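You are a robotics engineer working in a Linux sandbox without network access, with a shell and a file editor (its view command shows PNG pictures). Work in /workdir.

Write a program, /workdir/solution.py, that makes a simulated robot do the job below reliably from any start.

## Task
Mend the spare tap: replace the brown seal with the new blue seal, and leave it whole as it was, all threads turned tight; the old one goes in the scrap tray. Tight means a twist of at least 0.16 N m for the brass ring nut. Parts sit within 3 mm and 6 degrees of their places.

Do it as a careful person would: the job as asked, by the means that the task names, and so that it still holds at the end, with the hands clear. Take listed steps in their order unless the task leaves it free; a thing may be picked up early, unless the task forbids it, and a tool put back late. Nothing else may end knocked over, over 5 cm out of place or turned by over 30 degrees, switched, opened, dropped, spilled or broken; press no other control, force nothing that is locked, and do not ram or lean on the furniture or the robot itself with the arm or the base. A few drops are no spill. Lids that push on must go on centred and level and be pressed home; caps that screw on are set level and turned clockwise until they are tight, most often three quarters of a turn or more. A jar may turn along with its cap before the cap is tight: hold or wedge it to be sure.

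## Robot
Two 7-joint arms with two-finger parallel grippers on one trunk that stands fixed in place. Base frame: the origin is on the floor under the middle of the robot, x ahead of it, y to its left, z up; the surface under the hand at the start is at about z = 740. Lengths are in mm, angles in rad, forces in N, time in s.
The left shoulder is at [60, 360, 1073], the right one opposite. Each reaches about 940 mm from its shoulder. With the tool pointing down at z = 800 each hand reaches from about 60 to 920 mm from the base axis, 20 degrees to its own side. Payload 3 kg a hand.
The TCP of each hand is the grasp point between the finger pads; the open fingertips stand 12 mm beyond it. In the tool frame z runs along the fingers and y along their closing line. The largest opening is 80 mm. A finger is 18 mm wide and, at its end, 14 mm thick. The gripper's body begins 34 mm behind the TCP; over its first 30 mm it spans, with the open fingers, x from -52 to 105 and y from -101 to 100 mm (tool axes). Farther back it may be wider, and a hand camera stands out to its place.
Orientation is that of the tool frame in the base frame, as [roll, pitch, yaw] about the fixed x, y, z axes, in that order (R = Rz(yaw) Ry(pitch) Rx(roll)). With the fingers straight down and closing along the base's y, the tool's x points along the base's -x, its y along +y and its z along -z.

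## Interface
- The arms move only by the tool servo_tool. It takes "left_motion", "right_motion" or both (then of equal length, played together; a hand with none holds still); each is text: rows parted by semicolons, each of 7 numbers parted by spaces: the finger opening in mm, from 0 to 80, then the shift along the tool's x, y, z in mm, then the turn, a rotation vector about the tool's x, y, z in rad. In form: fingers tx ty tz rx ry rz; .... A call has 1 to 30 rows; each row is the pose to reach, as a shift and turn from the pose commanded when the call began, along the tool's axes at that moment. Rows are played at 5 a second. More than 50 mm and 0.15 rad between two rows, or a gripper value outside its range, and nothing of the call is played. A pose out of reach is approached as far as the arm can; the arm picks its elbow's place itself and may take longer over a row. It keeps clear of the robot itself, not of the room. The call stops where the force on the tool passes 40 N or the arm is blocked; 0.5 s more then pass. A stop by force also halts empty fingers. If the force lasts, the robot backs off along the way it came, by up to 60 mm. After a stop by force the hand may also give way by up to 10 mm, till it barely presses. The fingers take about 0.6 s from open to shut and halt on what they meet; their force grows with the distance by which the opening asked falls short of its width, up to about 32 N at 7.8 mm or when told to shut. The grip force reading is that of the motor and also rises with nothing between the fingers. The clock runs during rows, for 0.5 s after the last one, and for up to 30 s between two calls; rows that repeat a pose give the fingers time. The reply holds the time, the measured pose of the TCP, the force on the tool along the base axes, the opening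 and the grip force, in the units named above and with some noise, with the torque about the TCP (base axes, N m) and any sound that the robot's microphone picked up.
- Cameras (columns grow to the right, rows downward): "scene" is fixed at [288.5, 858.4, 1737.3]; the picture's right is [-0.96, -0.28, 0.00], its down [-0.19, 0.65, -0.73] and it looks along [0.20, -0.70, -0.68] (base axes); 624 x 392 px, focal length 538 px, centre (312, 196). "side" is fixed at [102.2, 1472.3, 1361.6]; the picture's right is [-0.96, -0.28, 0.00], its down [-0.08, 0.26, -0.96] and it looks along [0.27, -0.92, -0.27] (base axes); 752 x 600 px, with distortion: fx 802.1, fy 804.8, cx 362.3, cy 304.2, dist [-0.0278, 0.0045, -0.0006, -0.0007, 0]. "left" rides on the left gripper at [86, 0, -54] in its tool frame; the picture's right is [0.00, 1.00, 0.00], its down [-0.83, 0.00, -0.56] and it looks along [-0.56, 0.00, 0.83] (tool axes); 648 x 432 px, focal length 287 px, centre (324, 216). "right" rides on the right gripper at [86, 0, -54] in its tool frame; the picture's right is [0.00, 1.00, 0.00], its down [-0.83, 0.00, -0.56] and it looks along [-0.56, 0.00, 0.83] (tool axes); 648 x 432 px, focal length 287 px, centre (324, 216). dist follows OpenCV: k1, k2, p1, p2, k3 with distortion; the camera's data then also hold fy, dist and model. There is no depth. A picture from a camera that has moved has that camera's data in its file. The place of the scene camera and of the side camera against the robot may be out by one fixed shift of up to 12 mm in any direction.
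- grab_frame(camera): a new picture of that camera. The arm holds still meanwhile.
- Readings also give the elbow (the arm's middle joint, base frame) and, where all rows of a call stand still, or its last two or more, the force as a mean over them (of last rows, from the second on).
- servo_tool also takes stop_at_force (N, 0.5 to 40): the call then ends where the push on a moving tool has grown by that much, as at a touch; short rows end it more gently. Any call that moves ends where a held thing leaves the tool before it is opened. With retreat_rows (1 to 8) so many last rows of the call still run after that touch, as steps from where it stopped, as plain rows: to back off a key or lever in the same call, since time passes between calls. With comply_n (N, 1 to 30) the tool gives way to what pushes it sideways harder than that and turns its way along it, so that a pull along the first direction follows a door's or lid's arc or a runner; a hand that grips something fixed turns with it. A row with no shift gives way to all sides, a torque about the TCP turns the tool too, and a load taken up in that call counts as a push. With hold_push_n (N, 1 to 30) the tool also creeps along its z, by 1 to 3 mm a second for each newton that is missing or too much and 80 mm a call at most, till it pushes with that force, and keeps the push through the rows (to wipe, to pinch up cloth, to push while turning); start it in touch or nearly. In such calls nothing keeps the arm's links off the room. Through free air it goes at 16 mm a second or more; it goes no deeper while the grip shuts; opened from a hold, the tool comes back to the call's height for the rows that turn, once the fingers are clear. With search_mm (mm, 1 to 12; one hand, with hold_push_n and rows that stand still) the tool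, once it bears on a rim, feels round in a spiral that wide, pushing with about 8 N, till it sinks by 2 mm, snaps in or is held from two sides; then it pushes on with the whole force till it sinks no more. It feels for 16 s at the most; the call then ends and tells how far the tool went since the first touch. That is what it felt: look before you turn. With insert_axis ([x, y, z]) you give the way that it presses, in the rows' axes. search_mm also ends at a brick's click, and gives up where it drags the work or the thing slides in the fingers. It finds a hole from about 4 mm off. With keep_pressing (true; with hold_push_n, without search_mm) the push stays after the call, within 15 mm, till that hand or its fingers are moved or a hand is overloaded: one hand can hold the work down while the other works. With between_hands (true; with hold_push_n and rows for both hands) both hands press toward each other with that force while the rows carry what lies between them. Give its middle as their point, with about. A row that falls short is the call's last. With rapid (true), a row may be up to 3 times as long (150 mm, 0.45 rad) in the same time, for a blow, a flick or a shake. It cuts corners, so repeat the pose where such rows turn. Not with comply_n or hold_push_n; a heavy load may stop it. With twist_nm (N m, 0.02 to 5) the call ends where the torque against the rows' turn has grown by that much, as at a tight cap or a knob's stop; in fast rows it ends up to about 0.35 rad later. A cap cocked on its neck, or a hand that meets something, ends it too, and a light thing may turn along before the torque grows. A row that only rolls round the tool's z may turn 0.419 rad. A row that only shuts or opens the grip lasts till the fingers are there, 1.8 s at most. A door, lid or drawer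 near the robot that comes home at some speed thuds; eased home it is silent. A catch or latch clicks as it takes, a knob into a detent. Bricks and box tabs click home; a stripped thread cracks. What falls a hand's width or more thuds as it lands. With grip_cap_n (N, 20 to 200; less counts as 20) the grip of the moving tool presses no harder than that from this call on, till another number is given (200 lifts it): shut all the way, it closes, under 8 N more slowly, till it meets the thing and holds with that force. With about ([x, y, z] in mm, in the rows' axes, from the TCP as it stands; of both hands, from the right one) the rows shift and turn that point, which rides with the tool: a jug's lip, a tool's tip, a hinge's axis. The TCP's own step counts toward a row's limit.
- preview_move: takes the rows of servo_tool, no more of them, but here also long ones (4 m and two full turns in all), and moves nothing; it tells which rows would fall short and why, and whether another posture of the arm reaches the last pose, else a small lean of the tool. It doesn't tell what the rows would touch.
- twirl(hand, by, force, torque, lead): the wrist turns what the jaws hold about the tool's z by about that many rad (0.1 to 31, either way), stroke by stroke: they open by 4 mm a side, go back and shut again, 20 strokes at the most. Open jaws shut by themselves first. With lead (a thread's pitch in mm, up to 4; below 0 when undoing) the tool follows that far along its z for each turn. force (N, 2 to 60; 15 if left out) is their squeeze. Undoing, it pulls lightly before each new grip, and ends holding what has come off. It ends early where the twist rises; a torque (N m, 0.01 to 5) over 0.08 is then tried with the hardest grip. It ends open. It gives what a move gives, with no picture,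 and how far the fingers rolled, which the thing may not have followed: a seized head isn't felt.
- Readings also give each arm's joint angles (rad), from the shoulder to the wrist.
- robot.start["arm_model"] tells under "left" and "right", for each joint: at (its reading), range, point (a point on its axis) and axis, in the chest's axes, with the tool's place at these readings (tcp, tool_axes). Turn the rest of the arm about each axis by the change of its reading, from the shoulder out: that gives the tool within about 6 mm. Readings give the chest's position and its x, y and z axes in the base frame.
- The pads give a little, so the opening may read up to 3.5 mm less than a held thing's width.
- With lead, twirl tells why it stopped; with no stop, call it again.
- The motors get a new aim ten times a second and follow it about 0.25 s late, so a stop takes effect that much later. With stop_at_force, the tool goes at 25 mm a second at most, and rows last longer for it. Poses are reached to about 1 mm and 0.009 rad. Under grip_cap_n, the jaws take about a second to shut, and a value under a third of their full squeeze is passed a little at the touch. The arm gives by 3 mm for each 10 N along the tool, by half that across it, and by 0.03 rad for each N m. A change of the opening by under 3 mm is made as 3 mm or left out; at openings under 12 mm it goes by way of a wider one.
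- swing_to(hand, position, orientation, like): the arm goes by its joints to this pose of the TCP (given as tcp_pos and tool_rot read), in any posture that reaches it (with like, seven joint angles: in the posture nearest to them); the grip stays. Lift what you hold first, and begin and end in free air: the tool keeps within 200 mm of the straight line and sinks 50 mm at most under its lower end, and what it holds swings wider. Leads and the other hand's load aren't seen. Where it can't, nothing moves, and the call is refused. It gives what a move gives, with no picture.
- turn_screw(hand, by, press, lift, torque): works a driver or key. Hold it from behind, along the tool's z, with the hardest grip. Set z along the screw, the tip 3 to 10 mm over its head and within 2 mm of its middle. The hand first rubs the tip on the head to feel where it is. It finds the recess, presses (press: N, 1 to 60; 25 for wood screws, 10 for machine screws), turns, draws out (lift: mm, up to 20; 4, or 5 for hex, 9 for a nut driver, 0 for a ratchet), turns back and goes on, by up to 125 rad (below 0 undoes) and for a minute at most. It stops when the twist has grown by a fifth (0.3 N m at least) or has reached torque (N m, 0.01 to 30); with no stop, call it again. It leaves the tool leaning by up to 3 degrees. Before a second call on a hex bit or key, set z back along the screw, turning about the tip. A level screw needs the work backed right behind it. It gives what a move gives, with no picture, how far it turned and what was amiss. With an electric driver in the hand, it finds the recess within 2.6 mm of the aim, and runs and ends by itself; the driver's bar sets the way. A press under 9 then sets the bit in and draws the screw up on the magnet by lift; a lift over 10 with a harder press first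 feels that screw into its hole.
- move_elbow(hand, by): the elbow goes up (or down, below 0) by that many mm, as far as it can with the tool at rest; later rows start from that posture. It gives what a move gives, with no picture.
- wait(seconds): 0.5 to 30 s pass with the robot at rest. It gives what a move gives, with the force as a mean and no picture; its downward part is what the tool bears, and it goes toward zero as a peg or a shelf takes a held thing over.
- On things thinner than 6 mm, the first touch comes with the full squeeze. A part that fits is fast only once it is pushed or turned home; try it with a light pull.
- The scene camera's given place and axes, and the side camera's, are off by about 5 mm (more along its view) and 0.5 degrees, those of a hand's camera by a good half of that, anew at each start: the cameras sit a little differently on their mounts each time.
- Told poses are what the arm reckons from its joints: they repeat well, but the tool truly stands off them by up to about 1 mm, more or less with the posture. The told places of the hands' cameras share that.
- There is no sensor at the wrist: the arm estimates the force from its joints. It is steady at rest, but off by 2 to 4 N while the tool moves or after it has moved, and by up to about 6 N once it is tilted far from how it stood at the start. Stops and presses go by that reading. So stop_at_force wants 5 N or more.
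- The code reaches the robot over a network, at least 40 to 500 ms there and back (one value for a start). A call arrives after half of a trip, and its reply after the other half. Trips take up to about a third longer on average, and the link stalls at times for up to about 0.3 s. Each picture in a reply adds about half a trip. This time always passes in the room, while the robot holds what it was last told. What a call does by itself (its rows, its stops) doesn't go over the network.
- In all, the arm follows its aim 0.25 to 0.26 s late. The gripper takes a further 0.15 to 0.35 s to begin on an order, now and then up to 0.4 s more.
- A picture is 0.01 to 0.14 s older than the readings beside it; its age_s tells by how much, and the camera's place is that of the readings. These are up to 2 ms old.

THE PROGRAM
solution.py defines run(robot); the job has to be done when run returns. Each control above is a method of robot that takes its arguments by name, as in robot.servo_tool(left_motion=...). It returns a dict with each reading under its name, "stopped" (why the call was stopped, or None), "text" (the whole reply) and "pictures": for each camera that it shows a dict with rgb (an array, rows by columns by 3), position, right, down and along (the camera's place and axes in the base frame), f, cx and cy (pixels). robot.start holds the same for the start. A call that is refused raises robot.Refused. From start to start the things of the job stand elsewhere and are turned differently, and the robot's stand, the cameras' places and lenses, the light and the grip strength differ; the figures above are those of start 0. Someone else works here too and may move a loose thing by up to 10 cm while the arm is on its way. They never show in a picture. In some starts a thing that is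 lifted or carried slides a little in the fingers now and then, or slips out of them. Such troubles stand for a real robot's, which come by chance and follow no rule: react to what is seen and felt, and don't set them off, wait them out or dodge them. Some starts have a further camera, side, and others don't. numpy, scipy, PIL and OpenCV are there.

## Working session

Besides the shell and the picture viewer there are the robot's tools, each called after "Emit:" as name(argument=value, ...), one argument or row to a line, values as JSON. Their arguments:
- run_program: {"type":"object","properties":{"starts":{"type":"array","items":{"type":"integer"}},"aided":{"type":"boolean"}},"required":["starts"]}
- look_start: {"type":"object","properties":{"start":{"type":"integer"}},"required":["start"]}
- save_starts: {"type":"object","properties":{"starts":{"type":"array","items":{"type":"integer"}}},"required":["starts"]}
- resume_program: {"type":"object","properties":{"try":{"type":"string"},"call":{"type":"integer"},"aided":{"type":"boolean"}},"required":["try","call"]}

Start 0 reads:
time: 0.0
left_tcp_pos: [497.7, 220.1, 1068.6]
left_tool_rot: [3.141, -0.002, 3.142]
left_force: [0.0, 0.0, 0.0]
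left_torque: [0.0, 0.0, 0.0]
left_finger_gap: 80.0
left_finger_force: 0.1
left_joint angles: [0.168, -0.26, 0.134, 2.361, 0.04, 1.04, 0.278]
left_elbow: [55.9, 349.1, 1399.1]
right_tcp_pos: [591.9, -209.1, 1088.3]
right_tool_rot: [3.141, 0.002, -3.14]
right_force: [0.0, 0.0, 0.0]
right_torque: [0.0, 0.0, 0.0]
right_finger_gap: 80.0
right_finger_force: 0.0
right_joint angles: [0.199, 0.002, 0.077, 2.021, 0.0, 1.117, 0.274]
right_elbow: [140.0, -337.0, 1389.0]
chest position: [-0.1, -0.2, 1073.1]
chest axes: [[1.0, 0.0004, 0.0], [-0.0004, 1.0, 0.0], [0.0, 0.0, 1.0]]
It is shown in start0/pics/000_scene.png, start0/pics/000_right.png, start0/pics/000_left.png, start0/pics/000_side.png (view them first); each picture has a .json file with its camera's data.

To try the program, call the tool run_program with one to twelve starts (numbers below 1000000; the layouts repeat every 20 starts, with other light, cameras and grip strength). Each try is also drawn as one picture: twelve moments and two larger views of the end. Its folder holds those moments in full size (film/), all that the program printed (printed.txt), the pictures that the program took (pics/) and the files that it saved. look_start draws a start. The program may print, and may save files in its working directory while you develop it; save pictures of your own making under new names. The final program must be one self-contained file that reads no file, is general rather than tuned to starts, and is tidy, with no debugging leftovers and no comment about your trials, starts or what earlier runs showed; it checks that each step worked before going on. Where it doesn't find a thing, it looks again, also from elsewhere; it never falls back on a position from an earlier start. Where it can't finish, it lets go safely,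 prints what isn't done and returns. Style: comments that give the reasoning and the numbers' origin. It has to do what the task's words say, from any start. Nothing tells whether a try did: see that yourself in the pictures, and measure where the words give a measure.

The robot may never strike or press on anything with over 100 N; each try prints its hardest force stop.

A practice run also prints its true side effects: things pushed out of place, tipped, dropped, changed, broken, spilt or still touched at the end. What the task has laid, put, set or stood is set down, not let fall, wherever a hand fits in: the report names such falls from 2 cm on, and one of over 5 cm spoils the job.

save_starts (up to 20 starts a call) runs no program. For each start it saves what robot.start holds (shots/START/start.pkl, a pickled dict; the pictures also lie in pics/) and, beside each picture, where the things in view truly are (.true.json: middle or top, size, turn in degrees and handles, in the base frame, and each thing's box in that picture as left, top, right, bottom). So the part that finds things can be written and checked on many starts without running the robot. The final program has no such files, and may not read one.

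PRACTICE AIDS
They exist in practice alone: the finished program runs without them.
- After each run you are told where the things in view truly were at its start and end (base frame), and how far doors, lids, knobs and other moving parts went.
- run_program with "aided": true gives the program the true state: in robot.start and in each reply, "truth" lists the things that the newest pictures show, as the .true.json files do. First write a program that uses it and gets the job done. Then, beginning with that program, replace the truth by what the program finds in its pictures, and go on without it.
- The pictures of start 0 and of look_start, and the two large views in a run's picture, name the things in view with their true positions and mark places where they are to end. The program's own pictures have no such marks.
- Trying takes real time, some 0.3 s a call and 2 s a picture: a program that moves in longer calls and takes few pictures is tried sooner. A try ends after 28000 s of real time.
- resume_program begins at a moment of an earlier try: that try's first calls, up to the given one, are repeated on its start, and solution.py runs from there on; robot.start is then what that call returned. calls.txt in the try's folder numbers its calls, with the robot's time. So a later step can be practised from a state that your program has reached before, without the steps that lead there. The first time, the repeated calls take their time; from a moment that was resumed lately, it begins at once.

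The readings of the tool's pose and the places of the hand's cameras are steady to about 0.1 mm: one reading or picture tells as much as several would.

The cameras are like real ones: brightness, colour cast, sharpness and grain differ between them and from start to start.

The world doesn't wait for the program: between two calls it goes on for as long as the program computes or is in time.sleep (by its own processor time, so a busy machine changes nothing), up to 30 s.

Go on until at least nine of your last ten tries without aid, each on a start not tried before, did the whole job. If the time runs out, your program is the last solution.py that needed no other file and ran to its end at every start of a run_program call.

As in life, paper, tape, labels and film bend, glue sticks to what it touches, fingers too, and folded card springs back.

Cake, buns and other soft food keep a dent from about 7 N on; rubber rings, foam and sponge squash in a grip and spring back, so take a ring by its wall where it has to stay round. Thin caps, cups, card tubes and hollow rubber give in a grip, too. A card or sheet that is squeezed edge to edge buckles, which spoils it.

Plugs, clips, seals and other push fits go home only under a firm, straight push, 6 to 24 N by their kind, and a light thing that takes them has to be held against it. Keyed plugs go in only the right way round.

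```bash
cd /workdir; ls -laR . | head -50; cat start0/pics/*.json; nproc; free -g; python3 -c "import cv2, numpy, scipy; print(cv2.__version__, numpy.__version__, scipy.__version__)"
```

```text
.:
total 16
drwxr-xr-x  4 agent agent 4096 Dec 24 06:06 .
drwxr-xr-x 22 root  root  4096 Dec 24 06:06 ..
drwxr-xr-x  2 agent agent 4096 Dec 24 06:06 pics
drwxr-xr-x  3 agent agent 4096 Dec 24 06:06 start0

./pics:
total 8
drwxr-xr-x 2 agent agent 4096 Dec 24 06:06 .
drwxr-xr-x 4 agent agent 4096 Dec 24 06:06 ..

./start0:
total 12
drwxr-xr-x 3 agent agent 4096 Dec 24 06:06 .
drwxr-xr-x 4 agent agent 4096 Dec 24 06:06 ..
drwxr-xr-x 2 agent agent 4096 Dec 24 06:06 pics

./start0/pics:
total 1800
drwxr-xr-x 2 agent agent   4096 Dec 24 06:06 .
drwxr-xr-x 3 agent agent   4096 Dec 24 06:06 ..
-rw-r--r-- 1 agent agent    195 Jan  1  1970 000_left.json
-rw-r--r-- 1 agent agent 391817 Jan  1  1970 000_left.png
-rw-r--r-- 1 agent agent    195 Jan  1  1970 000_right.json
-rw-r--r-- 1 agent agent 431178 Jan  1  1970 000_right.png
-rw-r--r-- 1 agent agent    195 Jan  1  1970 000_scene.json
-rw-r--r-- 1 agent agent 390553 Jan  1  1970 000_scene.png
-rw-r--r-- 1 agent agent    277 Jan  1  1970 000_side.json
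-rw-r--r-- 1 agent agent 595801 Jan  1  1970 000_side.png
{"position": [412.8, 219.9, 1122.5], "right": [-0.0008, 1.0, -0.0007], "down": [0.8272, 0.0011, 0.5619], "along": [0.5619, -0.0002, -0.8272], "f": 287.1, "cx": 324.0, "cy": 216.0, "age_s": 0.038}{"position": [505.4, -210.3, 1141.8], "right": [-0.0026, 1.0, -0.0001], "down": [0.8259, 0.0022, 0.5638], "along": [0.5638, 0.0013, -0.8259], "f": 287.1, "cx": 324.0, "cy": 216.0, "age_s": 0.027}{"position": [288.5, 858.4, 1737.3], "right": [-0.9612, -0.276, 0.0], "down": [-0.188, 0.6547, -0.7321], "along": [0.2021, -0.7037, -0.6812], "f": 538.5, "cx": 312.0, "cy": 196.0, "age_s": 0.036}{"position": [102.2, 1472.3, 1361.6], "right": [-0.959, -0.2833, 0.0], "down": [-0.0766, 0.2595, -0.9627], "along": [0.2727, -0.9233, -0.2706], "f": 802.1, "cx": 362.3, "cy": 304.2, "fy": 804.8, "dist": [-0.0278, 0.0045, -0.0006, -0.0007, 0], "model": "radial", "age_s": 0.039}2
               total        used        free      shared  buff/cache   available
Mem:               3           0           3           0           0           3
Swap:              0           0           0
4.12.0 2.3.5 1.16.1
```

View /workdir/start0/pics/000_scene.png

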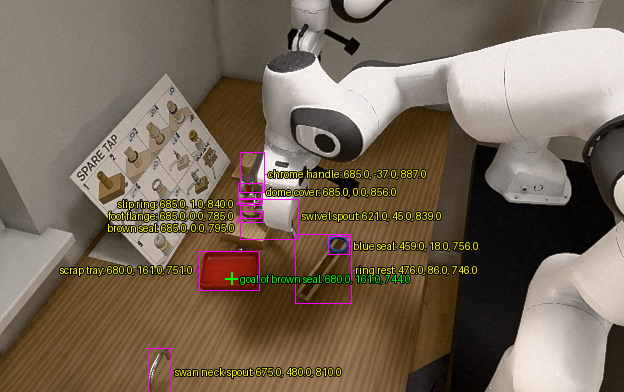

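View /workdir/start0/pics/000_right.png

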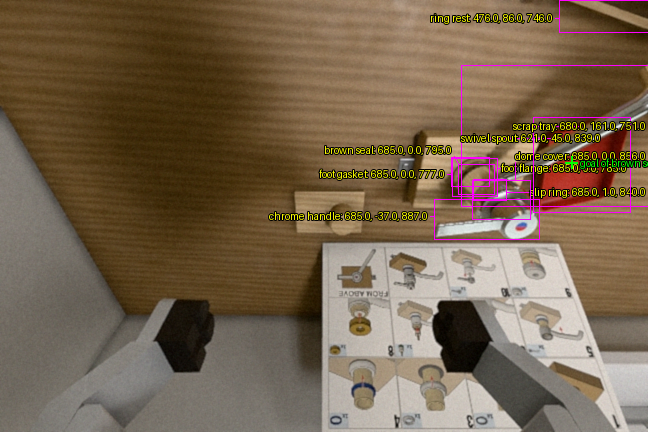

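View /workdir/start0/pics/000_left.png

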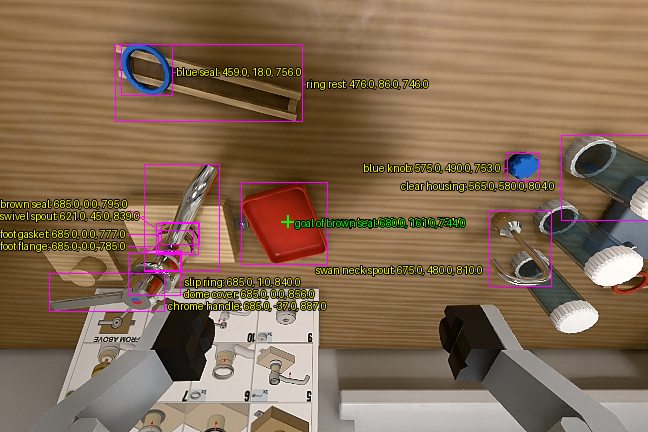

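View /workdir/start0/pics/000_side.png

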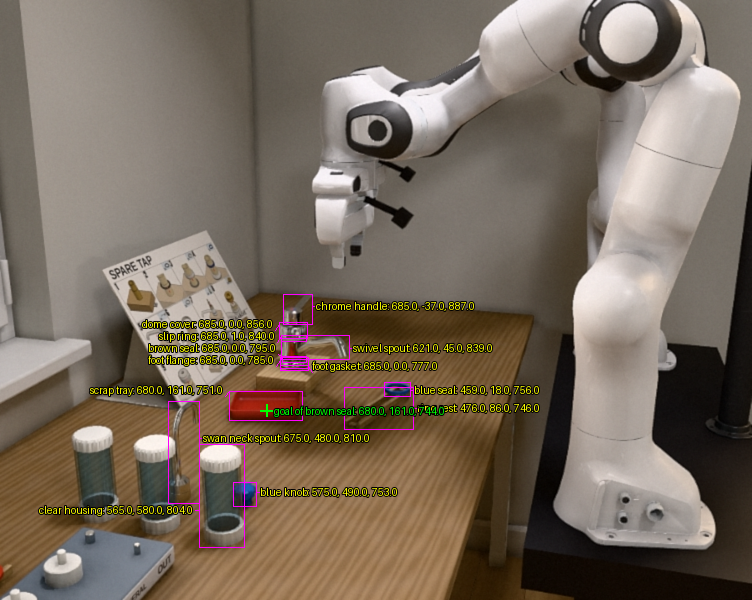

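Emit:
save_starts(
  starts=[0,1,2,3,4,5,6,7,8,9,10,11,12,13,14,15,16,17,18,19],
)

```text
shots/0: start.pkl, pics/000_scene.true.json, pics/000_right.true.json, pics/000_left.true.json, pics/000_side.true.json
shots/1: start.pkl, pics/000_scene.true.json, pics/000_right.true.json, pics/000_left.true.json, pics/000_side.true.json
shots/2: start.pkl, pics/000_scene.true.json, pics/000_right.true.json, pics/000_left.true.json, pics/000_side.true.json
shots/3: start.pkl, pics/000_scene.true.json, pics/000_right.true.json, pics/000_left.true.json, pics/000_side.true.json
shots/4: start.pkl, pics/000_scene.true.json, pics/000_right.true.json, pics/000_left.true.json, pics/000_side.true.json
shots/5: start.pkl, pics/000_scene.true.json, pics/000_right.true.json, pics/000_left.true.json, pics/000_side.true.json
shots/6: start.pkl, pics/000_scene.true.json, pics/000_right.true.json, pics/000_left.true.json, pics/000_side.true.json
shots/7: start.pkl, pics/000_scene.true.json, pics/000_right.true.json, pics/000_left.true.json, pics/000_side.true.json
shots/8: start.pkl, pics/000_scene.true.json, pics/000_right.true.json, pics/000_left.true.json, pics/000_side.true.json
shots/9: start.pkl, pics/000_scene.true.json, pics/000_right.true.json, pics/000_left.true.json, pics/000_side.true.json
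shots/10: start.pkl, pics/000_scene.true.json, pics/000_right.true.json, pics/000_left.true.json, pics/000_side.true.json
shots/11: start.pkl, pics/000_scene.true.json, pics/000_right.true.json, pics/000_left.true.json, pics/000_side.true.json
shots/12: start.pkl, pics/000_scene.true.json, pics/000_right.true.json, pics/000_left.true.json, pics/000_side.true.json
shots/13: start.pkl, pics/000_scene.true.json, pics/000_right.true.json, pics/000_left.true.json, pics/000_side.true.json
shots/14: start.pkl, pics/000_scene.true.json, pics/000_right.true.json, pics/000_left.true.json, pics/000_side.true.json
shots/15: start.pkl, pics/000_scene.true.json, pics/000_right.true.json, pics/000_left.true.json, pics/000_side.true.json
shots/16: start.pkl, pics/000_scene.true.json, pics/000_right.true.json, pics/000_left.true.json, pics/000_side.true.json
shots/17: start.pkl, pics/000_scene.true.json, pics/000_right.true.json, pics/000_left.true.json, pics/000_side.true.json
shots/18: start.pkl, pics/000_scene.true.json, pics/000_right.true.json, pics/000_left.true.json, pics/000_side.true.json
shots/19: start.pkl, pics/000_scene.true.json, pics/000_right.true.json, pics/000_left.true.json, pics/000_side.true.json
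```

```bash
cd /workdir; ls shots/0 shots/0/pics; python3 -c "
import pickle, json
s=pickle.load(open('shots/0/start.pkl','rb'))
for k,v in s.items():
    if k=='pictures':
        for c,p in v.items(): print(c,{a:(b if a!='rgb' else b.shape) for a,b in p.items()})
    else: print(k,':',v)
for c in ['scene','left','right','side']:
    print(c)
    t=json.load(open('shots/0/pics/000_%s.true.json'%c))
    for x in (t if isinstance(t,list) else t.items()): print('  ',x)
"
```

```text
shots/0:
pics
start.pkl

shots/0/pics:
000_left.json
000_left.png
000_left.true.json
000_right.json
000_right.png
000_right.true.json
000_scene.json
000_scene.png
000_scene.true.json
000_side.json
000_side.png
000_side.true.json
stopped : None
text : time: 0.0
left_tcp_pos: [497.7, 220.1, 1068.6]
left_tool_rot: [3.141, -0.002, 3.142]
left_force: [0.0, 0.0, 0.0]
left_torque: [0.0, 0.0, 0.0]
left_finger_gap: 80.0
left_finger_force: 0.1
left_joint angles: [0.168, -0.26, 0.134, 2.361, 0.04, 1.04, 0.278]
left_elbow: [55.9, 349.1, 1399.1]
right_tcp_pos: [591.9, -209.1, 1088.3]
right_tool_rot: [3.141, 0.002, -3.14]
right_force: [0.0, 0.0, 0.0]
right_torque: [0.0, 0.0, 0.0]
right_finger_gap: 80.0
right_finger_force: 0.0
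right_joint angles: [0.199, 0.002, 0.077, 2.021, 0.0, 1.117, 0.274]
right_elbow: [140.0, -337.0, 1389.0]
chest position: [-0.1, -0.2, 1073.1]
chest axes: [[1.0, 0.0004, 0.0], [-0.0004, 1.0, 0.0], [0.0, 0.0, 1.0]]
time : 0.0
left_tcp_pos : [497.7, 220.1, 1068.6]
left_tool_rot : [3.141, -0.002, 3.142]
left_force : [0.0, 0.0, 0.0]
left_torque : [0.0, 0.0, 0.0]
left_finger_gap : 80.0
left_finger_force : 0.1
left_joint angles : [0.168, -0.26, 0.134, 2.361, 0.04, 1.04, 0.278]
left_elbow : [55.9, 349.1, 1399.1]
right_tcp_pos : [591.9, -209.1, 1088.3]
right_tool_rot : [3.141, 0.002, -3.14]
right_force : [0.0, 0.0, 0.0]
right_torque : [0.0, 0.0, 0.0]
right_finger_gap : 80.0
right_finger_force : 0.0
right_joint angles : [0.199, 0.002, 0.077, 2.021, 0.0, 1.117, 0.274]
right_elbow : [140.0, -337.0, 1389.0]
chest position : [-0.1, -0.2, 1073.1]
chest axes : [[1.0, 0.0004, 0.0], [-0.0004, 1.0, 0.0], [0.0, 0.0, 1.0]]
scene {'position': array([ 288.5,  858.4, 1737.3]), 'right': array([-0.9612, -0.276 ,  0.    ]), 'down': array([-0.188 ,  0.6547, -0.7321]), 'along': array([ 0.2021, -0.7037, -0.6812]), 'f': 538.5, 'cx': 312.0, 'cy': 196.0, 'age_s': 0.036, 'rgb': (392, 624, 3)}
right {'position': array([ 505.4, -210.3, 1141.8]), 'right': array([-2.6e-03,  1.0e+00, -1.0e-04]), 'down': array([0.8259, 0.0022, 0.5638]), 'along': array([ 0.5638,  0.0013, -0.8259]), 'f': 287.1, 'cx': 324.0, 'cy': 216.0, 'age_s': 0.027, 'rgb': (432, 648, 3)}
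left {'position': array([ 412.8,  219.9, 1122.5]), 'right': array([-8.e-04,  1.e+00, -7.e-04]), 'down': array([0.8272, 0.0011, 0.5619]), 'along': array([ 5.619e-01, -2.000e-04, -8.272e-01]), 'f': 287.1, 'cx': 324.0, 'cy': 216.0, 'age_s': 0.038, 'rgb': (432, 648, 3)}
side {'position': array([ 102.2, 1472.3, 1361.6]), 'right': array([-0.959 , -0.2833,  0.    ]), 'down': array([-0.0766,  0.2595, -0.9627]), 'along': array([ 0.2727, -0.9233, -0.2706]), 'f': 802.1, 'cx': 362.3, 'cy': 304.2, 'fy': 804.8, 'dist': array([-0.0278,  0.0045, -0.0006, -0.0007,  0.    ]), 'model': 'radial', 'age_s': 0.039, 'rgb': (600, 752, 3)}
arm_model : {'left': {'at': [0.16755, -0.2604, 0.13509, 2.36091, 0.04049, 1.04004, 0.27751], 'range': [[-2.86234, 2.86234], [-1.72788, 1.72788], [-2.86234, 2.86234], [0.10472, 3.03687], [-2.86234, 2.86234], [-0.57596, 3.12414], [-3.64774, 2.07694]], 'point': [[60.0, 360.0, 0.0], [60.0, 360.0, 0.0], [-20.2, 373.6, 305.4], [55.8, 349.4, 326.4], [413.4, 244.0, 202.7], [413.4, 244.0, 202.7], [497.9, 219.9, 95.6]], 'axis': [[0.0, 0.0, -1.0], [0.1668, 0.986, 0.0], [0.2538, -0.0429, -0.9663], [0.2937, 0.9553, 0.0347], [-0.8289, 0.2364, 0.507], [0.2742, 0.9617, -0.0001], [0.001, -0.0002, 1.0]], 'slides': [False, False, False, False, False, False, False], 'tcp': [497.8, 219.9, -4.4], 'tool_axes': [[-1.0, 0.0002, 0.001], [0.0002, 1.0, 0.0002], [-0.001, 0.0002, -1.0]]}, 'right': {'at': [0.19914, 0.00209, 0.07662, 2.02144, 0.00035, 1.11666, 0.27437], 'range': [[-2.86234, 2.86234], [-1.72788, 1.72788], [-2.86234, 2.86234], [0.10472, 3.03687], [-2.86234, 2.86234], [-0.57596, 3.12414], [-3.64774, 2.07694]], 'point': [[60.0, -360.0, 0.0], [60.0, -360.0, 0.0], [60.6, -359.9, 316.0], [140.0, -337.4, 315.8], [507.0, -233.5, 222.1], [507.0, -233.5, 222.1], [591.8, -209.5, 115.2]],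 'axis': [[0.0, 0.0, 1.0], [-0.1979, 0.9802, 0.0], [0.002, 0.0004, 1.0], [-0.2724, 0.9622, 0.0002], [0.8653, 0.245, -0.4374], [-0.2722, 0.9622, 0.0005], [0.0013, 0.0009, -1.0]], 'slides': [False, False, False, False, False, False, False], 'tcp': [591.9, -209.4, 15.2], 'tool_axes': [[-1.0, -0.0014, -0.0013], [-0.0014, 1.0, 0.0009], [0.0013, 0.0009, -1.0]]}}
scene
   ('time_s', 0.0)
   ('things', [{'name': 'foot gasket', 'centre': [685.0, 0.0, 777.0], 'size': [58.0, 58.0, 4.0], 'yaw': -90.0, 'tilt': 0, 'foot_top_z': [775.0, 779.0]}, {'name': 'foot flange', 'centre': [685.0, 0.0, 785.0], 'size': [58.0, 58.0, 12.0], 'yaw': -90.0, 'tilt': 0, 'foot_top_z': [779.0, 791.0], 'box': [240, 211, 263, 222]}, {'name': 'blue seal', 'centre': [459.0, 18.0, 756.0], 'size': [51.0, 51.0, 8.0], 'yaw': -104.0, 'tilt': 0, 'foot_top_z': [752.0, 760.0], 'box': [328, 236, 349, 254]}, {'name': 'swivel spout', 'centre': [621.0, 45.0, 839.0], 'size': [207.0, 51.0, 83.0], 'yaw': 145.0, 'tilt': 1, 'foot_top_z': [796.0, 883.0], 'box': [240, 199, 298, 239]}, {'name': 'slip ring', 'centre': [685.0, 1.0, 840.0], 'size': [51.0, 51.0, 8.0], 'yaw': -90.0, 'tilt': 0, 'foot_top_z': [835.0, 844.0], 'box': [240, 198, 261, 205]}, {'name': 'dome cover', 'centre': [685.0, 0.0, 856.0], 'size': [57.0, 57.0, 24.0], 'yaw': -90.0, 'tilt': 0, 'foot_top_z': [844.0, 868.0], 'box': [238, 183, 262, 203]}, {'name': 'chrome handle', 'centre': [685.0, -37.0, 887.0], 'size': [113.0, 38.0, 36.0], 'yaw': -90.0, 'tilt': 0, 'foot_top_z': [869.0, 906.0], 'box': [240, 152, 264, 192]}, {'name': 'brown seal', 'centre': [685.0, 0.0, 795.0], 'size': [51.0, 51.0, 8.0], 'yaw': -90.0, 'tilt': 0, 'foot_top_z': [791.0, 799.0], 'box': [241, 211, 260, 218]}, {'name': 'scrap', 'top': [680.0, 161.0, 744.0], 'size': [124.0, 94.0], 'yaw': 17.0}, {'name':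 'ring rest', 'centre': [476.0, 86.0, 746.0], 'size': [210.0, 34.0, 12.0], 'yaw': -104.0, 'tilt': 0, 'foot_top_z': [740.0, 752.0], 'box': [295, 234, 351, 303]}, {'name': 'scrap tray', 'centre': [680.0, 161.0, 751.0], 'size': [130.0, 100.0, 22.0], 'yaw': 17.0, 'tilt': 0, 'foot_top_z': [740.0, 762.0], 'box': [199, 251, 259, 290]}, {'name': 'blue knob', 'centre': [575.0, 490.0, 753.0], 'size': [34.0, 34.0, 27.0], 'yaw': -90.0, 'tilt': 0, 'foot_top_z': [740.0, 767.0]}, {'name': 'swan neck spout', 'centre': [675.0, 480.0, 810.0], 'size': [83.0, 32.0, 141.0], 'yaw': -90.0, 'tilt': 0, 'foot_top_z': [740.0, 881.0], 'box': [148, 348, 171, 392]}, {'name': 'clear housing', 'centre': [565.0, 580.0, 804.0], 'size': [55.0, 55.0, 128.0], 'yaw': -90.0, 'tilt': 0, 'foot_top_z': [740.0, 868.0]}])
left
   ('time_s', 0.0)
   ('things', [{'name': 'foot gasket', 'centre': [685.0, 0.0, 777.0], 'size': [58.0, 58.0, 4.0], 'yaw': -90.0, 'tilt': 0, 'foot_top_z': [775.0, 779.0], 'box': [161, 222, 199, 244]}, {'name': 'foot flange', 'centre': [685.0, 0.0, 785.0], 'size': [58.0, 58.0, 12.0], 'yaw': -90.0, 'tilt': 0, 'foot_top_z': [779.0, 791.0], 'box': [156, 223, 198, 254]}, {'name': 'blue seal', 'centre': [459.0, 18.0, 756.0], 'size': [51.0, 51.0, 8.0], 'yaw': -104.0, 'tilt': 0, 'foot_top_z': [752.0, 760.0], 'box': [121, 44, 172, 95]}, {'name': 'swivel spout', 'centre': [621.0, 45.0, 839.0], 'size': [207.0, 51.0, 83.0], 'yaw': 145.0, 'tilt': 1, 'foot_top_z': [796.0, 883.0], 'box': [144, 164, 219, 271]}, {'name': 'slip ring', 'centre': [685.0, 1.0, 840.0], 'size': [51.0, 51.0, 8.0], 'yaw': -90.0, 'tilt': 0, 'foot_top_z': [835.0, 844.0], 'box': [144, 250, 181, 270]}, {'name': 'dome cover', 'centre': [685.0, 0.0, 856.0], 'size': [57.0, 57.0, 24.0], 'yaw': -90.0, 'tilt': 0, 'foot_top_z': [844.0, 868.0],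 'box': [128, 253, 180, 295]}, {'name': 'chrome handle', 'centre': [685.0, -37.0, 887.0], 'size': [113.0, 38.0, 36.0], 'yaw': -90.0, 'tilt': 0, 'foot_top_z': [869.0, 906.0], 'box': [49, 273, 164, 311]}, {'name': 'brown seal', 'centre': [685.0, 0.0, 795.0], 'size': [51.0, 51.0, 8.0], 'yaw': -90.0, 'tilt': 0, 'foot_top_z': [791.0, 799.0], 'box': [158, 230, 193, 252]}, {'name': 'scrap', 'top': [680.0, 161.0, 744.0], 'size': [124.0, 94.0], 'yaw': 17.0}, {'name': 'ring rest', 'centre': [476.0, 86.0, 746.0], 'size': [210.0, 34.0, 12.0], 'yaw': -104.0, 'tilt': 0, 'foot_top_z': [740.0, 752.0], 'box': [115, 44, 302, 121]}, {'name': 'scrap tray', 'centre': [680.0, 161.0, 751.0], 'size': [130.0, 100.0, 22.0], 'yaw': 17.0, 'tilt': 0, 'foot_top_z': [740.0, 762.0], 'box': [241, 182, 327, 264]}, {'name': 'blue knob', 'centre': [575.0, 490.0, 753.0], 'size': [34.0, 34.0, 27.0], 'yaw': -90.0, 'tilt': 0, 'foot_top_z': [740.0, 767.0], 'box': [507, 153, 539, 180]}, {'name': 'swan neck spout', 'centre': [675.0, 480.0, 810.0], 'size': [83.0, 32.0, 141.0], 'yaw': -90.0, 'tilt': 0, 'foot_top_z': [740.0, 881.0], 'box': [489, 211, 551, 286]}, {'name': 'clear housing', 'centre': [565.0, 580.0, 804.0], 'size': [55.0, 55.0, 128.0], 'yaw': -90.0, 'tilt': 0, 'foot_top_z': [740.0, 868.0], 'box': [561, 135, 648, 220]}])
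right
   ('time_s', 0.0)
   ('things', [{'name': 'foot gasket', 'centre': [685.0, 0.0, 777.0], 'size': [58.0, 58.0, 4.0], 'yaw': -90.0, 'tilt': 0, 'foot_top_z': [775.0, 779.0], 'box': [451, 157, 489, 186]}, {'name': 'foot flange', 'centre': [685.0, 0.0, 785.0], 'size': [58.0, 58.0, 12.0], 'yaw': -90.0, 'tilt': 0, 'foot_top_z': [779.0, 791.0], 'box': [452, 158, 497, 196]}, {'name': 'blue seal', 'centre': [459.0, 18.0, 756.0], 'size': [51.0, 51.0, 8.0], 'yaw': -104.0, 'tilt': 0, 'foot_top_z': [752.0, 760.0]}, {'name': 'swivel spout', 'centre': [621.0, 45.0, 839.0], 'size': [207.0, 51.0, 83.0], 'yaw': 145.0, 'tilt': 1, 'foot_top_z': [796.0, 883.0], 'box': [461, 65, 648, 206]}, {'name': 'slip ring', 'centre': [685.0, 1.0, 840.0], 'size': [51.0, 51.0, 8.0], 'yaw': -90.0, 'tilt': 0, 'foot_top_z': [835.0, 844.0], 'box': [473, 179, 506, 200]}, {'name': 'dome cover', 'centre': [685.0, 0.0, 856.0], 'size': [57.0, 57.0, 24.0], 'yaw': -90.0, 'tilt': 0, 'foot_top_z': [844.0, 868.0], 'box': [472, 180, 530, 219]}, {'name': 'chrome handle', 'centre': [685.0, -37.0, 887.0], 'size': [113.0, 38.0, 36.0], 'yaw': -90.0, 'tilt': 0, 'foot_top_z': [869.0, 906.0], 'box': [434, 199, 539, 239]}, {'name': 'brown seal', 'centre': [685.0, 0.0, 795.0], 'size': [51.0, 51.0, 8.0], 'yaw': -90.0, 'tilt': 0, 'foot_top_z': [791.0, 799.0], 'box': [458, 164, 494, 194]}, {'name': 'scrap', 'top': [680.0, 161.0, 744.0], 'size': [124.0, 94.0], 'yaw': 17.0}, {'name': 'ring rest', 'centre': [476.0, 86.0, 746.0], 'size': [210.0, 34.0, 12.0], 'yaw': -104.0, 'tilt': 0, 'foot_top_z': [740.0, 752.0], 'box': [559, 0, 648, 32]}, {'name': 'scrap tray', 'centre': [680.0, 161.0, 751.0], 'size': [130.0, 100.0, 22.0], 'yaw': 17.0, 'tilt': 0, 'foot_top_z': [740.0, 762.0], 'box': [533, 117, 630, 212]}, {'name': 'blue knob', 'centre':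 [575.0, 490.0, 753.0], 'size': [34.0, 34.0, 27.0], 'yaw': -90.0, 'tilt': 0, 'foot_top_z': [740.0, 767.0]}, {'name': 'swan neck spout', 'centre': [675.0, 480.0, 810.0], 'size': [83.0, 32.0, 141.0], 'yaw': -90.0, 'tilt': 0, 'foot_top_z': [740.0, 881.0]}, {'name': 'clear housing', 'centre': [565.0, 580.0, 804.0], 'size': [55.0, 55.0, 128.0], 'yaw': -90.0, 'tilt': 0, 'foot_top_z': [740.0, 868.0]}])
side
   ('time_s', 0.0)
   ('things', [{'name': 'foot gasket', 'centre': [685.0, 0.0, 777.0], 'size': [58.0, 58.0, 4.0], 'yaw': -90.0, 'tilt': 0, 'foot_top_z': [775.0, 779.0], 'box': [280, 365, 308, 370]}, {'name': 'foot flange', 'centre': [685.0, 0.0, 785.0], 'size': [58.0, 58.0, 12.0], 'yaw': -90.0, 'tilt': 0, 'foot_top_z': [779.0, 791.0], 'box': [280, 357, 308, 368]}, {'name': 'blue seal', 'centre': [459.0, 18.0, 756.0], 'size': [51.0, 51.0, 8.0], 'yaw': -104.0, 'tilt': 0, 'foot_top_z': [752.0, 760.0], 'box': [384, 382, 410, 396]}, {'name': 'swivel spout', 'centre': [621.0, 45.0, 839.0], 'size': [207.0, 51.0, 83.0], 'yaw': 145.0, 'tilt': 1, 'foot_top_z': [796.0, 883.0], 'box': [281, 335, 349, 359]}, {'name': 'slip ring', 'centre': [685.0, 1.0, 840.0], 'size': [51.0, 51.0, 8.0], 'yaw': -90.0, 'tilt': 0, 'foot_top_z': [835.0, 844.0], 'box': [281, 335, 306, 341]}, {'name': 'dome cover', 'centre': [685.0, 0.0, 856.0], 'size': [57.0, 57.0, 24.0], 'yaw': -90.0, 'tilt': 0, 'foot_top_z': [844.0, 868.0], 'box': [279, 322, 307, 338]}, {'name': 'chrome handle', 'centre': [685.0, -37.0, 887.0], 'size': [113.0, 38.0, 36.0], 'yaw': -90.0, 'tilt': 0, 'foot_top_z': [869.0, 906.0], 'box': [283, 294, 312, 324]}, {'name': 'brown seal', 'centre': [685.0, 0.0, 795.0], 'size': [51.0, 51.0, 8.0], 'yaw': -90.0, 'tilt': 0, 'foot_top_z': [791.0, 799.0], 'box': [282, 356, 306, 362]}, {'name': 'scrap', 'top':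 [680.0, 161.0, 744.0], 'size': [124.0, 94.0], 'yaw': 17.0}, {'name': 'ring rest', 'centre': [476.0, 86.0, 746.0], 'size': [210.0, 34.0, 12.0], 'yaw': -104.0, 'tilt': 0, 'foot_top_z': [740.0, 752.0], 'box': [344, 387, 413, 429]}, {'name': 'scrap tray', 'centre': [680.0, 161.0, 751.0], 'size': [130.0, 100.0, 22.0], 'yaw': 17.0, 'tilt': 0, 'foot_top_z': [740.0, 762.0], 'box': [229, 391, 302, 420]}, {'name': 'blue knob', 'centre': [575.0, 490.0, 753.0], 'size': [34.0, 34.0, 27.0], 'yaw': -90.0, 'tilt': 0, 'foot_top_z': [740.0, 767.0], 'box': [233, 482, 256, 506]}, {'name': 'swan neck spout', 'centre': [675.0, 480.0, 810.0], 'size': [83.0, 32.0, 141.0], 'yaw': -90.0, 'tilt': 0, 'foot_top_z': [740.0, 881.0], 'box': [168, 401, 199, 503]}, {'name': 'clear housing', 'centre': [565.0, 580.0, 804.0], 'size': [55.0, 55.0, 128.0], 'yaw': -90.0, 'tilt': 0, 'foot_top_z': [740.0, 868.0], 'box': [199, 444, 244, 547]}])
```

```bash
cd /workdir; python3 -c "
import pickle, json, glob
for i in range(20):
    s=pickle.load(open('shots/%d/start.pkl'%i,'rb'))
    print('==',i, s['left_tcp_pos'], s['right_tcp_pos'], s['chest position'], list(s['pictures']))
    d={}
    for f in glob.glob('shots/%d/pics/*.true.json'%i):
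        for x in json.load(open(f))['things']: d[x['name']]=x
    for n,x in d.items():
        if n in ('foot gasket','foot flange','slip ring','dome cover','scrap'): continue
        print('   ',n,x.get('centre',x.get('top')),x['size'],x['yaw'],x.get('tilt'))
"
```

```text
== 0 [497.7, 220.1, 1068.6] [591.9, -209.1, 1088.3] [-0.1, -0.2, 1073.1] ['scene', 'right', 'left', 'side']
    blue seal [459.0, 18.0, 756.0] [51.0, 51.0, 8.0] -104.0 0
    swivel spout [621.0, 45.0, 839.0] [207.0, 51.0, 83.0] 145.0 1
    chrome handle [685.0, -37.0, 887.0] [113.0, 38.0, 36.0] -90.0 0
    brown seal [685.0, 0.0, 795.0] [51.0, 51.0, 8.0] -90.0 0
    ring rest [476.0, 86.0, 746.0] [210.0, 34.0, 12.0] -104.0 0
    scrap tray [680.0, 161.0, 751.0] [130.0, 100.0, 22.0] 17.0 0
    blue knob [575.0, 490.0, 753.0] [34.0, 34.0, 27.0] -90.0 0
    swan neck spout [675.0, 480.0, 810.0] [83.0, 32.0, 141.0] -90.0 0
    clear housing [565.0, 580.0, 804.0] [55.0, 55.0, 128.0] -90.0 0
== 1 [559.4, 192.1, 1110.7] [522.4, -226.0, 1109.9] [0.0, 0.0, 1073.1] ['scene', 'right', 'left', 'side']
    blue seal [501.0, 71.0, 756.0] [51.0, 51.0, 8.0] -64.0 0
    swivel spout [621.0, -5.0, 839.0] [207.0, 51.0, 83.0] 145.0 1
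    chrome handle [685.0, -87.0, 887.0] [113.0, 38.0, 36.0] -90.0 0
    brown seal [685.0, -50.0, 795.0] [51.0, 51.0, 8.0] -90.0 0
    ring rest [470.0, 134.0, 746.0] [210.0, 34.0, 12.0] -64.0 0
    scrap tray [755.0, 160.0, 751.0] [130.0, 100.0, 22.0] -90.0 0
    swan neck spout [675.0, 429.0, 810.0] [83.0, 32.0, 141.0] -90.0 0
    blue knob [575.0, 440.0, 753.0] [34.0, 34.0, 27.0] -90.0 0
    clear housing [565.0, 530.0, 804.0] [55.0, 55.0, 128.0] -90.0 0
== 2 [532.4, 104.4, 1063.0] [533.6, -316.6, 1121.9] [0.0, 0.1, 1073.0] ['scene', 'right', 'left', 'side']
    blue seal [602.0, -139.0, 756.0] [51.0, 51.0, 8.0] -109.0 0
    swivel spout [621.0, -155.0, 839.0] [207.0, 51.0, 83.0] 145.0 1
    chrome handle [685.0, -237.0, 887.0] [113.0, 38.0, 36.0] -90.0 0
    brown seal [685.0, -200.0, 795.0] [51.0, 51.0, 8.0] -90.0 0
    blue knob [575.0, 290.0, 753.0] [34.0, 34.0, 27.0] -90.0 0
    swan neck spout [675.0, 279.0, 810.0] [83.0, 32.0, 141.0] -90.0 0
    clear housing [765.0, 380.0, 804.0] [55.0, 55.0, 128.0] -90.0 0
    ring rest [625.0, -73.0, 746.0] [210.0, 34.0, 12.0] -109.0 0
    scrap tray [755.0, 10.0, 751.0] [130.0, 100.0, 22.0] -90.0 0
== 3 [455.2, 286.0, 1061.4] [565.6, -186.3, 1109.6] [0.2, 0.0, 1073.2] ['scene', 'right', 'left', 'side']
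    blue seal [459.0, 88.0, 756.0] [51.0, 51.0, 8.0] -97.0 0
    swivel spout [621.0, 45.0, 839.0] [207.0, 51.0, 83.0] 145.0 1
    chrome handle [685.0, -37.0, 887.0] [113.0, 38.0, 36.0] -90.0 0
    brown seal [685.0, 0.0, 795.0] [51.0, 51.0, 8.0] -90.0 0
    ring rest [468.0, 158.0, 746.0] [210.0, 34.0, 12.0] -97.0 0
    blue knob [575.0, 490.0, 753.0] [34.0, 34.0, 27.0] -90.0 0
    clear housing [665.0, 580.0, 804.0] [55.0, 55.0, 128.0] -90.0 0
    swan neck spout [675.0, 479.0, 810.0] [83.0, 32.0, 141.0] -90.0 0
    scrap tray [755.0, 210.0, 751.0] [130.0, 100.0, 22.0] -90.0 0
== 4 [650.4, 205.6, 1073.6] [565.0, -277.6, 1081.3] [-0.0, -0.0, 1072.9] ['scene', 'right', 'left', 'side']
    blue seal [585.0, 22.0, 756.0] [51.0, 51.0, 8.0] -78.0 0
    swivel spout [621.0, -55.0, 839.0] [207.0, 51.0, 83.0] 145.0 1
    chrome handle [685.0, -137.0, 887.0] [113.0, 38.0, 36.0] -90.0 0
    brown seal [685.0, -100.0, 795.0] [51.0, 51.0, 8.0] -90.0 0
    swan neck spout [675.0, 380.0, 810.0] [83.0, 32.0, 141.0] -90.0 0
    ring rest [571.0, 91.0, 746.0] [210.0, 34.0, 12.0] -78.0 0
    scrap tray [755.0, 110.0, 751.0] [130.0, 100.0, 22.0] -90.0 0
    blue knob [575.0, 390.0, 753.0] [34.0, 34.0, 27.0] -90.0 0
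    clear housing [765.0, 480.0, 804.0] [55.0, 55.0, 128.0] -90.0 0
== 5 [632.9, 249.5, 1138.6] [529.9, -285.3, 1101.8] [-0.1, -0.0, 1073.1] ['scene', 'right', 'left', 'side']
    blue seal [579.0, -65.0, 756.0] [51.0, 51.0, 8.0] -66.0 0
    swivel spout [621.0, -55.0, 839.0] [207.0, 51.0, 83.0] 145.0 1
    chrome handle [685.0, -137.0, 887.0] [113.0, 38.0, 36.0] -90.0 0
    brown seal [685.0, -100.0, 795.0] [51.0, 51.0, 8.0] -90.0 0
    swan neck spout [675.0, 379.0, 810.0] [83.0, 32.0, 141.0] -90.0 0
    clear housing [765.0, 480.0, 804.0] [55.0, 55.0, 128.0] -90.0 0
    blue knob [575.0, 390.0, 753.0] [34.0, 34.0, 27.0] -90.0 0
    scrap tray [755.0, 110.0, 751.0] [130.0, 100.0, 22.0] -90.0 0
== 6 [582.3, 228.1, 1088.0] [526.4, -256.3, 1072.1] [-0.0, -0.1, 1073.1] ['scene', 'right', 'left', 'side']
    blue seal [618.0, 131.0, 756.0] [51.0, 51.0, 8.0] -83.0 0
    swivel spout [671.0, -5.0, 839.0] [207.0, 51.0, 83.0] 145.0 1
    chrome handle [735.0, -87.0, 887.0] [113.0, 38.0, 36.0] -90.0 0
    brown seal [735.0, -50.0, 795.0] [51.0, 51.0, 8.0] -90.0 0
    ring rest [609.0, 201.0, 746.0] [210.0, 34.0, 12.0] -83.0 0
    blue knob [625.0, 440.0, 753.0] [34.0, 34.0, 27.0] -90.0 0
    swan neck spout [725.0, 430.0, 810.0] [83.0, 32.0, 141.0] -90.0 0
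    clear housing [715.0, 530.0, 804.0] [55.0, 55.0, 128.0] -90.0 0
    scrap tray [805.0, 160.0, 751.0] [130.0, 100.0, 22.0] -90.0 0
== 7 [531.8, 174.5, 1159.3] [612.8, -319.3, 1163.1] [-0.1, -0.2, 1073.3] ['scene', 'right', 'left', 'side']
    blue seal [633.0, 113.0, 756.0] [51.0, 51.0, 8.0] -83.0 0
    swivel spout [621.0, -55.0, 839.0] [207.0, 51.0, 83.0] 145.0 1
    chrome handle [685.0, -137.0, 887.0] [113.0, 38.0, 36.0] -90.0 0
    brown seal [685.0, -100.0, 795.0] [51.0, 51.0, 8.0] -90.0 0
    ring rest [625.0, 183.0, 746.0] [210.0, 34.0, 12.0] -83.0 0
== 8 [333.5, 39.6, 1134.5] [546.7, -346.6, 1152.5] [-0.1, 0.1, 1072.9] ['scene', 'right', 'left', 'side']
    blue seal [600.0, 11.0, 756.0] [51.0, 51.0, 8.0] -119.0 0
    swivel spout [671.0, -155.0, 839.0] [207.0, 51.0, 83.0] 145.0 1
    chrome handle [735.0, -237.0, 887.0] [113.0, 38.0, 36.0] -90.0 0
    brown seal [735.0, -200.0, 795.0] [51.0, 51.0, 8.0] -90.0 0
== 9 [491.5, 205.2, 1135.4] [496.9, -282.0, 1166.5] [0.0, -0.0, 1072.9] ['scene', 'right', 'left', 'side']
    blue seal [546.0, -15.0, 756.0] [51.0, 51.0, 8.0] -97.0 0
    swivel spout [621.0, -55.0, 839.0] [207.0, 51.0, 83.0] 145.0 1
    chrome handle [685.0, -137.0, 887.0] [113.0, 38.0, 36.0] -90.0 0
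    brown seal [685.0, -100.0, 795.0] [51.0, 51.0, 8.0] -90.0 0
    ring rest [555.0, 54.0, 746.0] [210.0, 34.0, 12.0] -97.0 0
    clear housing [565.0, 480.0, 804.0] [55.0, 55.0, 128.0] -90.0 0
    blue knob [575.0, 390.0, 753.0] [34.0, 34.0, 27.0] -90.0 0
    swan neck spout [675.0, 379.0, 810.0] [83.0, 32.0, 141.0] -90.0 0
== 10 [497.9, 236.8, 1148.6] [558.4, -232.1, 1059.8] [-0.1, 0.1, 1073.0] ['scene', 'right', 'left', 'side']
    blue seal [536.0, 96.0, 756.0] [51.0, 51.0, 8.0] -87.0 0
    swivel spout [671.0, -5.0, 839.0] [207.0, 51.0, 83.0] 145.0 1
    chrome handle [735.0, -87.0, 887.0] [113.0, 38.0, 36.0] -90.0 0
    brown seal [735.0, -50.0, 795.0] [51.0, 51.0, 8.0] -90.0 0
    ring rest [531.0, 166.0, 746.0] [210.0, 34.0, 12.0] -87.0 0
== 11 [604.6, 127.1, 1090.0] [435.7, -292.0, 1123.6] [-0.1, 0.1, 1072.9] ['scene', 'right', 'left', 'side']
    blue seal [547.0, -148.0, 756.0] [51.0, 51.0, 8.0] -93.0 0
    swivel spout [671.0, -155.0, 839.0] [207.0, 51.0, 83.0] 145.0 1
    chrome handle [735.0, -237.0, 887.0] [113.0, 38.0, 36.0] -90.0 0
    brown seal [735.0, -200.0, 795.0] [51.0, 51.0, 8.0] -90.0 0
    swan neck spout [725.0, 280.0, 810.0] [83.0, 32.0, 141.0] -90.0 0
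    blue knob [625.0, 290.0, 753.0] [34.0, 34.0, 27.0] -90.0 0
    clear housing [815.0, 380.0, 804.0] [55.0, 55.0, 128.0] -90.0 0
    ring rest [551.0, -78.0, 746.0] [210.0, 34.0, 12.0] -93.0 0
    scrap tray [805.0, 10.0, 751.0] [130.0, 100.0, 22.0] -90.0 0
== 12 [483.0, 177.8, 1148.2] [498.2, -296.3, 1106.4] [0.2, -0.0, 1073.0] ['scene', 'right', 'left', 'side']
    blue seal [541.0, 82.0, 756.0] [51.0, 51.0, 8.0] -100.0 0
    swivel spout [621.0, -55.0, 839.0] [207.0, 51.0, 83.0] 145.0 1
    chrome handle [685.0, -137.0, 887.0] [113.0, 38.0, 36.0] -90.0 0
    brown seal [685.0, -100.0, 795.0] [51.0, 51.0, 8.0] -90.0 0
    ring rest [553.0, 151.0, 746.0] [210.0, 34.0, 12.0] -100.0 0
== 13 [652.4, 238.0, 1063.3] [463.8, -242.0, 1156.5] [-0.0, 0.1, 1073.2] ['scene', 'right', 'left', 'side']
    blue seal [630.0, 127.0, 756.0] [51.0, 51.0, 8.0] -103.0 0
    swivel spout [621.0, -55.0, 839.0] [207.0, 51.0, 83.0] 145.0 1
    chrome handle [685.0, -137.0, 887.0] [113.0, 38.0, 36.0] -90.0 0
    brown seal [685.0, -100.0, 795.0] [51.0, 51.0, 8.0] -90.0 0
    swan neck spout [675.0, 379.0, 810.0] [83.0, 32.0, 141.0] -90.0 0
    ring rest [645.0, 196.0, 746.0] [210.0, 34.0, 12.0] -103.0 0
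    clear housing [765.0, 480.0, 804.0] [55.0, 55.0, 128.0] -90.0 0
    blue knob [575.0, 390.0, 753.0] [34.0, 34.0, 27.0] -90.0 0
    scrap tray [755.0, 110.0, 751.0] [130.0, 100.0, 22.0] -90.0 0
== 14 [571.6, 149.1, 1098.6] [566.9, -286.6, 1061.2] [0.0, 0.1, 1072.9] ['scene', 'right', 'left', 'side']
    blue seal [531.0, -57.0, 756.0] [51.0, 51.0, 8.0] -83.0 0
    swivel spout [621.0, -55.0, 839.0] [207.0, 51.0, 83.0] 145.0 1
    chrome handle [685.0, -137.0, 887.0] [113.0, 38.0, 36.0] -90.0 0
    brown seal [685.0, -100.0, 795.0] [51.0, 51.0, 8.0] -90.0 0
    ring rest [522.0, 12.0, 746.0] [210.0, 34.0, 12.0] -83.0 0
    scrap tray [755.0, 110.0, 751.0] [130.0, 100.0, 22.0] -90.0 0
    swan neck spout [675.0, 379.0, 810.0] [83.0, 32.0, 141.0] -90.0 0
    blue knob [575.0, 390.0, 753.0] [34.0, 34.0, 27.0] -90.0 0
    clear housing [665.0, 480.0, 804.0] [55.0, 55.0, 128.0] -90.0 0
== 15 [601.8, 221.5, 1147.5] [514.3, -294.6, 1098.7] [0.2, -0.1, 1073.1] ['scene', 'right', 'left', 'side']
    blue seal [483.0, -70.0, 756.0] [51.0, 51.0, 8.0] -110.0 0
    swivel spout [621.0, -55.0, 839.0] [207.0, 51.0, 83.0] 145.0 1
    chrome handle [685.0, -137.0, 887.0] [113.0, 38.0, 36.0] -90.0 0
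    brown seal [685.0, -100.0, 795.0] [51.0, 51.0, 8.0] -90.0 0
    swan neck spout [675.0, 380.0, 810.0] [83.0, 32.0, 141.0] -90.0 0
    clear housing [765.0, 480.0, 804.0] [55.0, 55.0, 128.0] -90.0 0
    blue knob [575.0, 390.0, 753.0] [34.0, 34.0, 27.0] -90.0 0
    scrap tray [755.0, 110.0, 751.0] [130.0, 100.0, 22.0] -90.0 0
== 16 [583.2, 138.7, 1082.6] [476.9, -327.3, 1129.0] [0.1, 0.2, 1073.1] ['scene', 'right', 'left', 'side']
    blue seal [501.0, -16.0, 756.0] [51.0, 51.0, 8.0] -73.0 0
    swivel spout [621.0, -105.0, 839.0] [207.0, 51.0, 83.0] 145.0 1
    chrome handle [685.0, -187.0, 887.0] [113.0, 38.0, 36.0] -90.0 0
    brown seal [685.0, -150.0, 795.0] [51.0, 51.0, 8.0] -90.0 0
    ring rest [480.0, 51.0, 746.0] [210.0, 34.0, 12.0] -73.0 0
    swan neck spout [675.0, 329.0, 810.0] [83.0, 32.0, 141.0] -90.0 0
    blue knob [575.0, 340.0, 753.0] [34.0, 34.0, 27.0] -90.0 0
    scrap tray [755.0, 60.0, 751.0] [130.0, 100.0, 22.0] -90.0 0
    clear housing [765.0, 430.0, 804.0] [55.0, 55.0, 128.0] -90.0 0
== 17 [498.3, 180.6, 1070.7] [486.1, -199.5, 1108.2] [-0.2, 0.0, 1072.9] ['scene', 'right', 'left', 'side']
    blue seal [493.0, 6.0, 756.0] [51.0, 51.0, 8.0] -126.0 0
    swivel spout [621.0, -55.0, 839.0] [207.0, 51.0, 83.0] 145.0 1
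    chrome handle [685.0, -137.0, 887.0] [113.0, 38.0, 36.0] -90.0 0
    brown seal [685.0, -100.0, 795.0] [51.0, 51.0, 8.0] -90.0 0
    ring rest [534.0, 62.0, 746.0] [210.0, 34.0, 12.0] -126.0 0
    blue knob [575.0, 390.0, 753.0] [34.0, 34.0, 27.0] -90.0 0
    swan neck spout [675.0, 380.0, 810.0] [83.0, 32.0, 141.0] -90.0 0
    clear housing [665.0, 480.0, 804.0] [55.0, 55.0, 128.0] -90.0 0
    scrap tray [755.0, 110.0, 751.0] [130.0, 100.0, 22.0] -90.0 0
== 18 [483.1, 191.3, 1086.2] [475.9, -204.3, 1120.8] [-0.1, 0.0, 1073.0] ['scene', 'right', 'left', 'side']
    blue seal [586.0, -41.0, 756.0] [51.0, 51.0, 8.0] -124.0 0
    swivel spout [671.0, -55.0, 839.0] [207.0, 51.0, 83.0] 145.0 1
    chrome handle [735.0, -137.0, 887.0] [113.0, 38.0, 36.0] -90.0 0
    brown seal [735.0, -100.0, 795.0] [51.0, 51.0, 8.0] -90.0 0
    ring rest [625.0, 17.0, 746.0] [210.0, 34.0, 12.0] -124.0 0
    blue knob [625.0, 390.0, 753.0] [34.0, 34.0, 27.0] -90.0 0
    clear housing [615.0, 480.0, 804.0] [55.0, 55.0, 128.0] -90.0 0
    swan neck spout [725.0, 379.0, 810.0] [83.0, 32.0, 141.0] -90.0 0
== 19 [605.9, 168.8, 1147.3] [510.1, -329.0, 1114.7] [-0.0, 0.1, 1072.7] ['scene', 'right', 'left', 'side']
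    blue seal [564.0, -33.0, 756.0] [51.0, 51.0, 8.0] -109.0 0
    swivel spout [621.0, -55.0, 839.0] [207.0, 51.0, 83.0] 145.0 1
    chrome handle [685.0, -137.0, 887.0] [113.0, 38.0, 36.0] -90.0 0
    brown seal [685.0, -100.0, 795.0] [51.0, 51.0, 8.0] -90.0 0
    ring rest [587.0, 33.0, 746.0] [210.0, 34.0, 12.0] -109.0 0
    swan neck spout [675.0, 380.0, 810.0] [83.0, 32.0, 141.0] -90.0 0
    scrap tray [755.0, 110.0, 751.0] [130.0, 100.0, 22.0] -90.0 0
    blue knob [575.0, 390.0, 753.0] [34.0, 34.0, 27.0] -90.0 0
```

```bash
cd /workdir; python3 -c "
import cv2, numpy as np
for k in range(2):
  ims=[cv2.imread('shots/%d/pics/000_scene.png'%i) for i in range(k*9,k*9+9)]
  ims=[cv2.resize(i,(624,392)) for i in ims]
  cv2.imwrite('pics/scenes%d.png'%k,np.vstack([np.hstack(ims[r*3:r*3+3]) for r in range(3)]))
"
```

```text
(no output)
```

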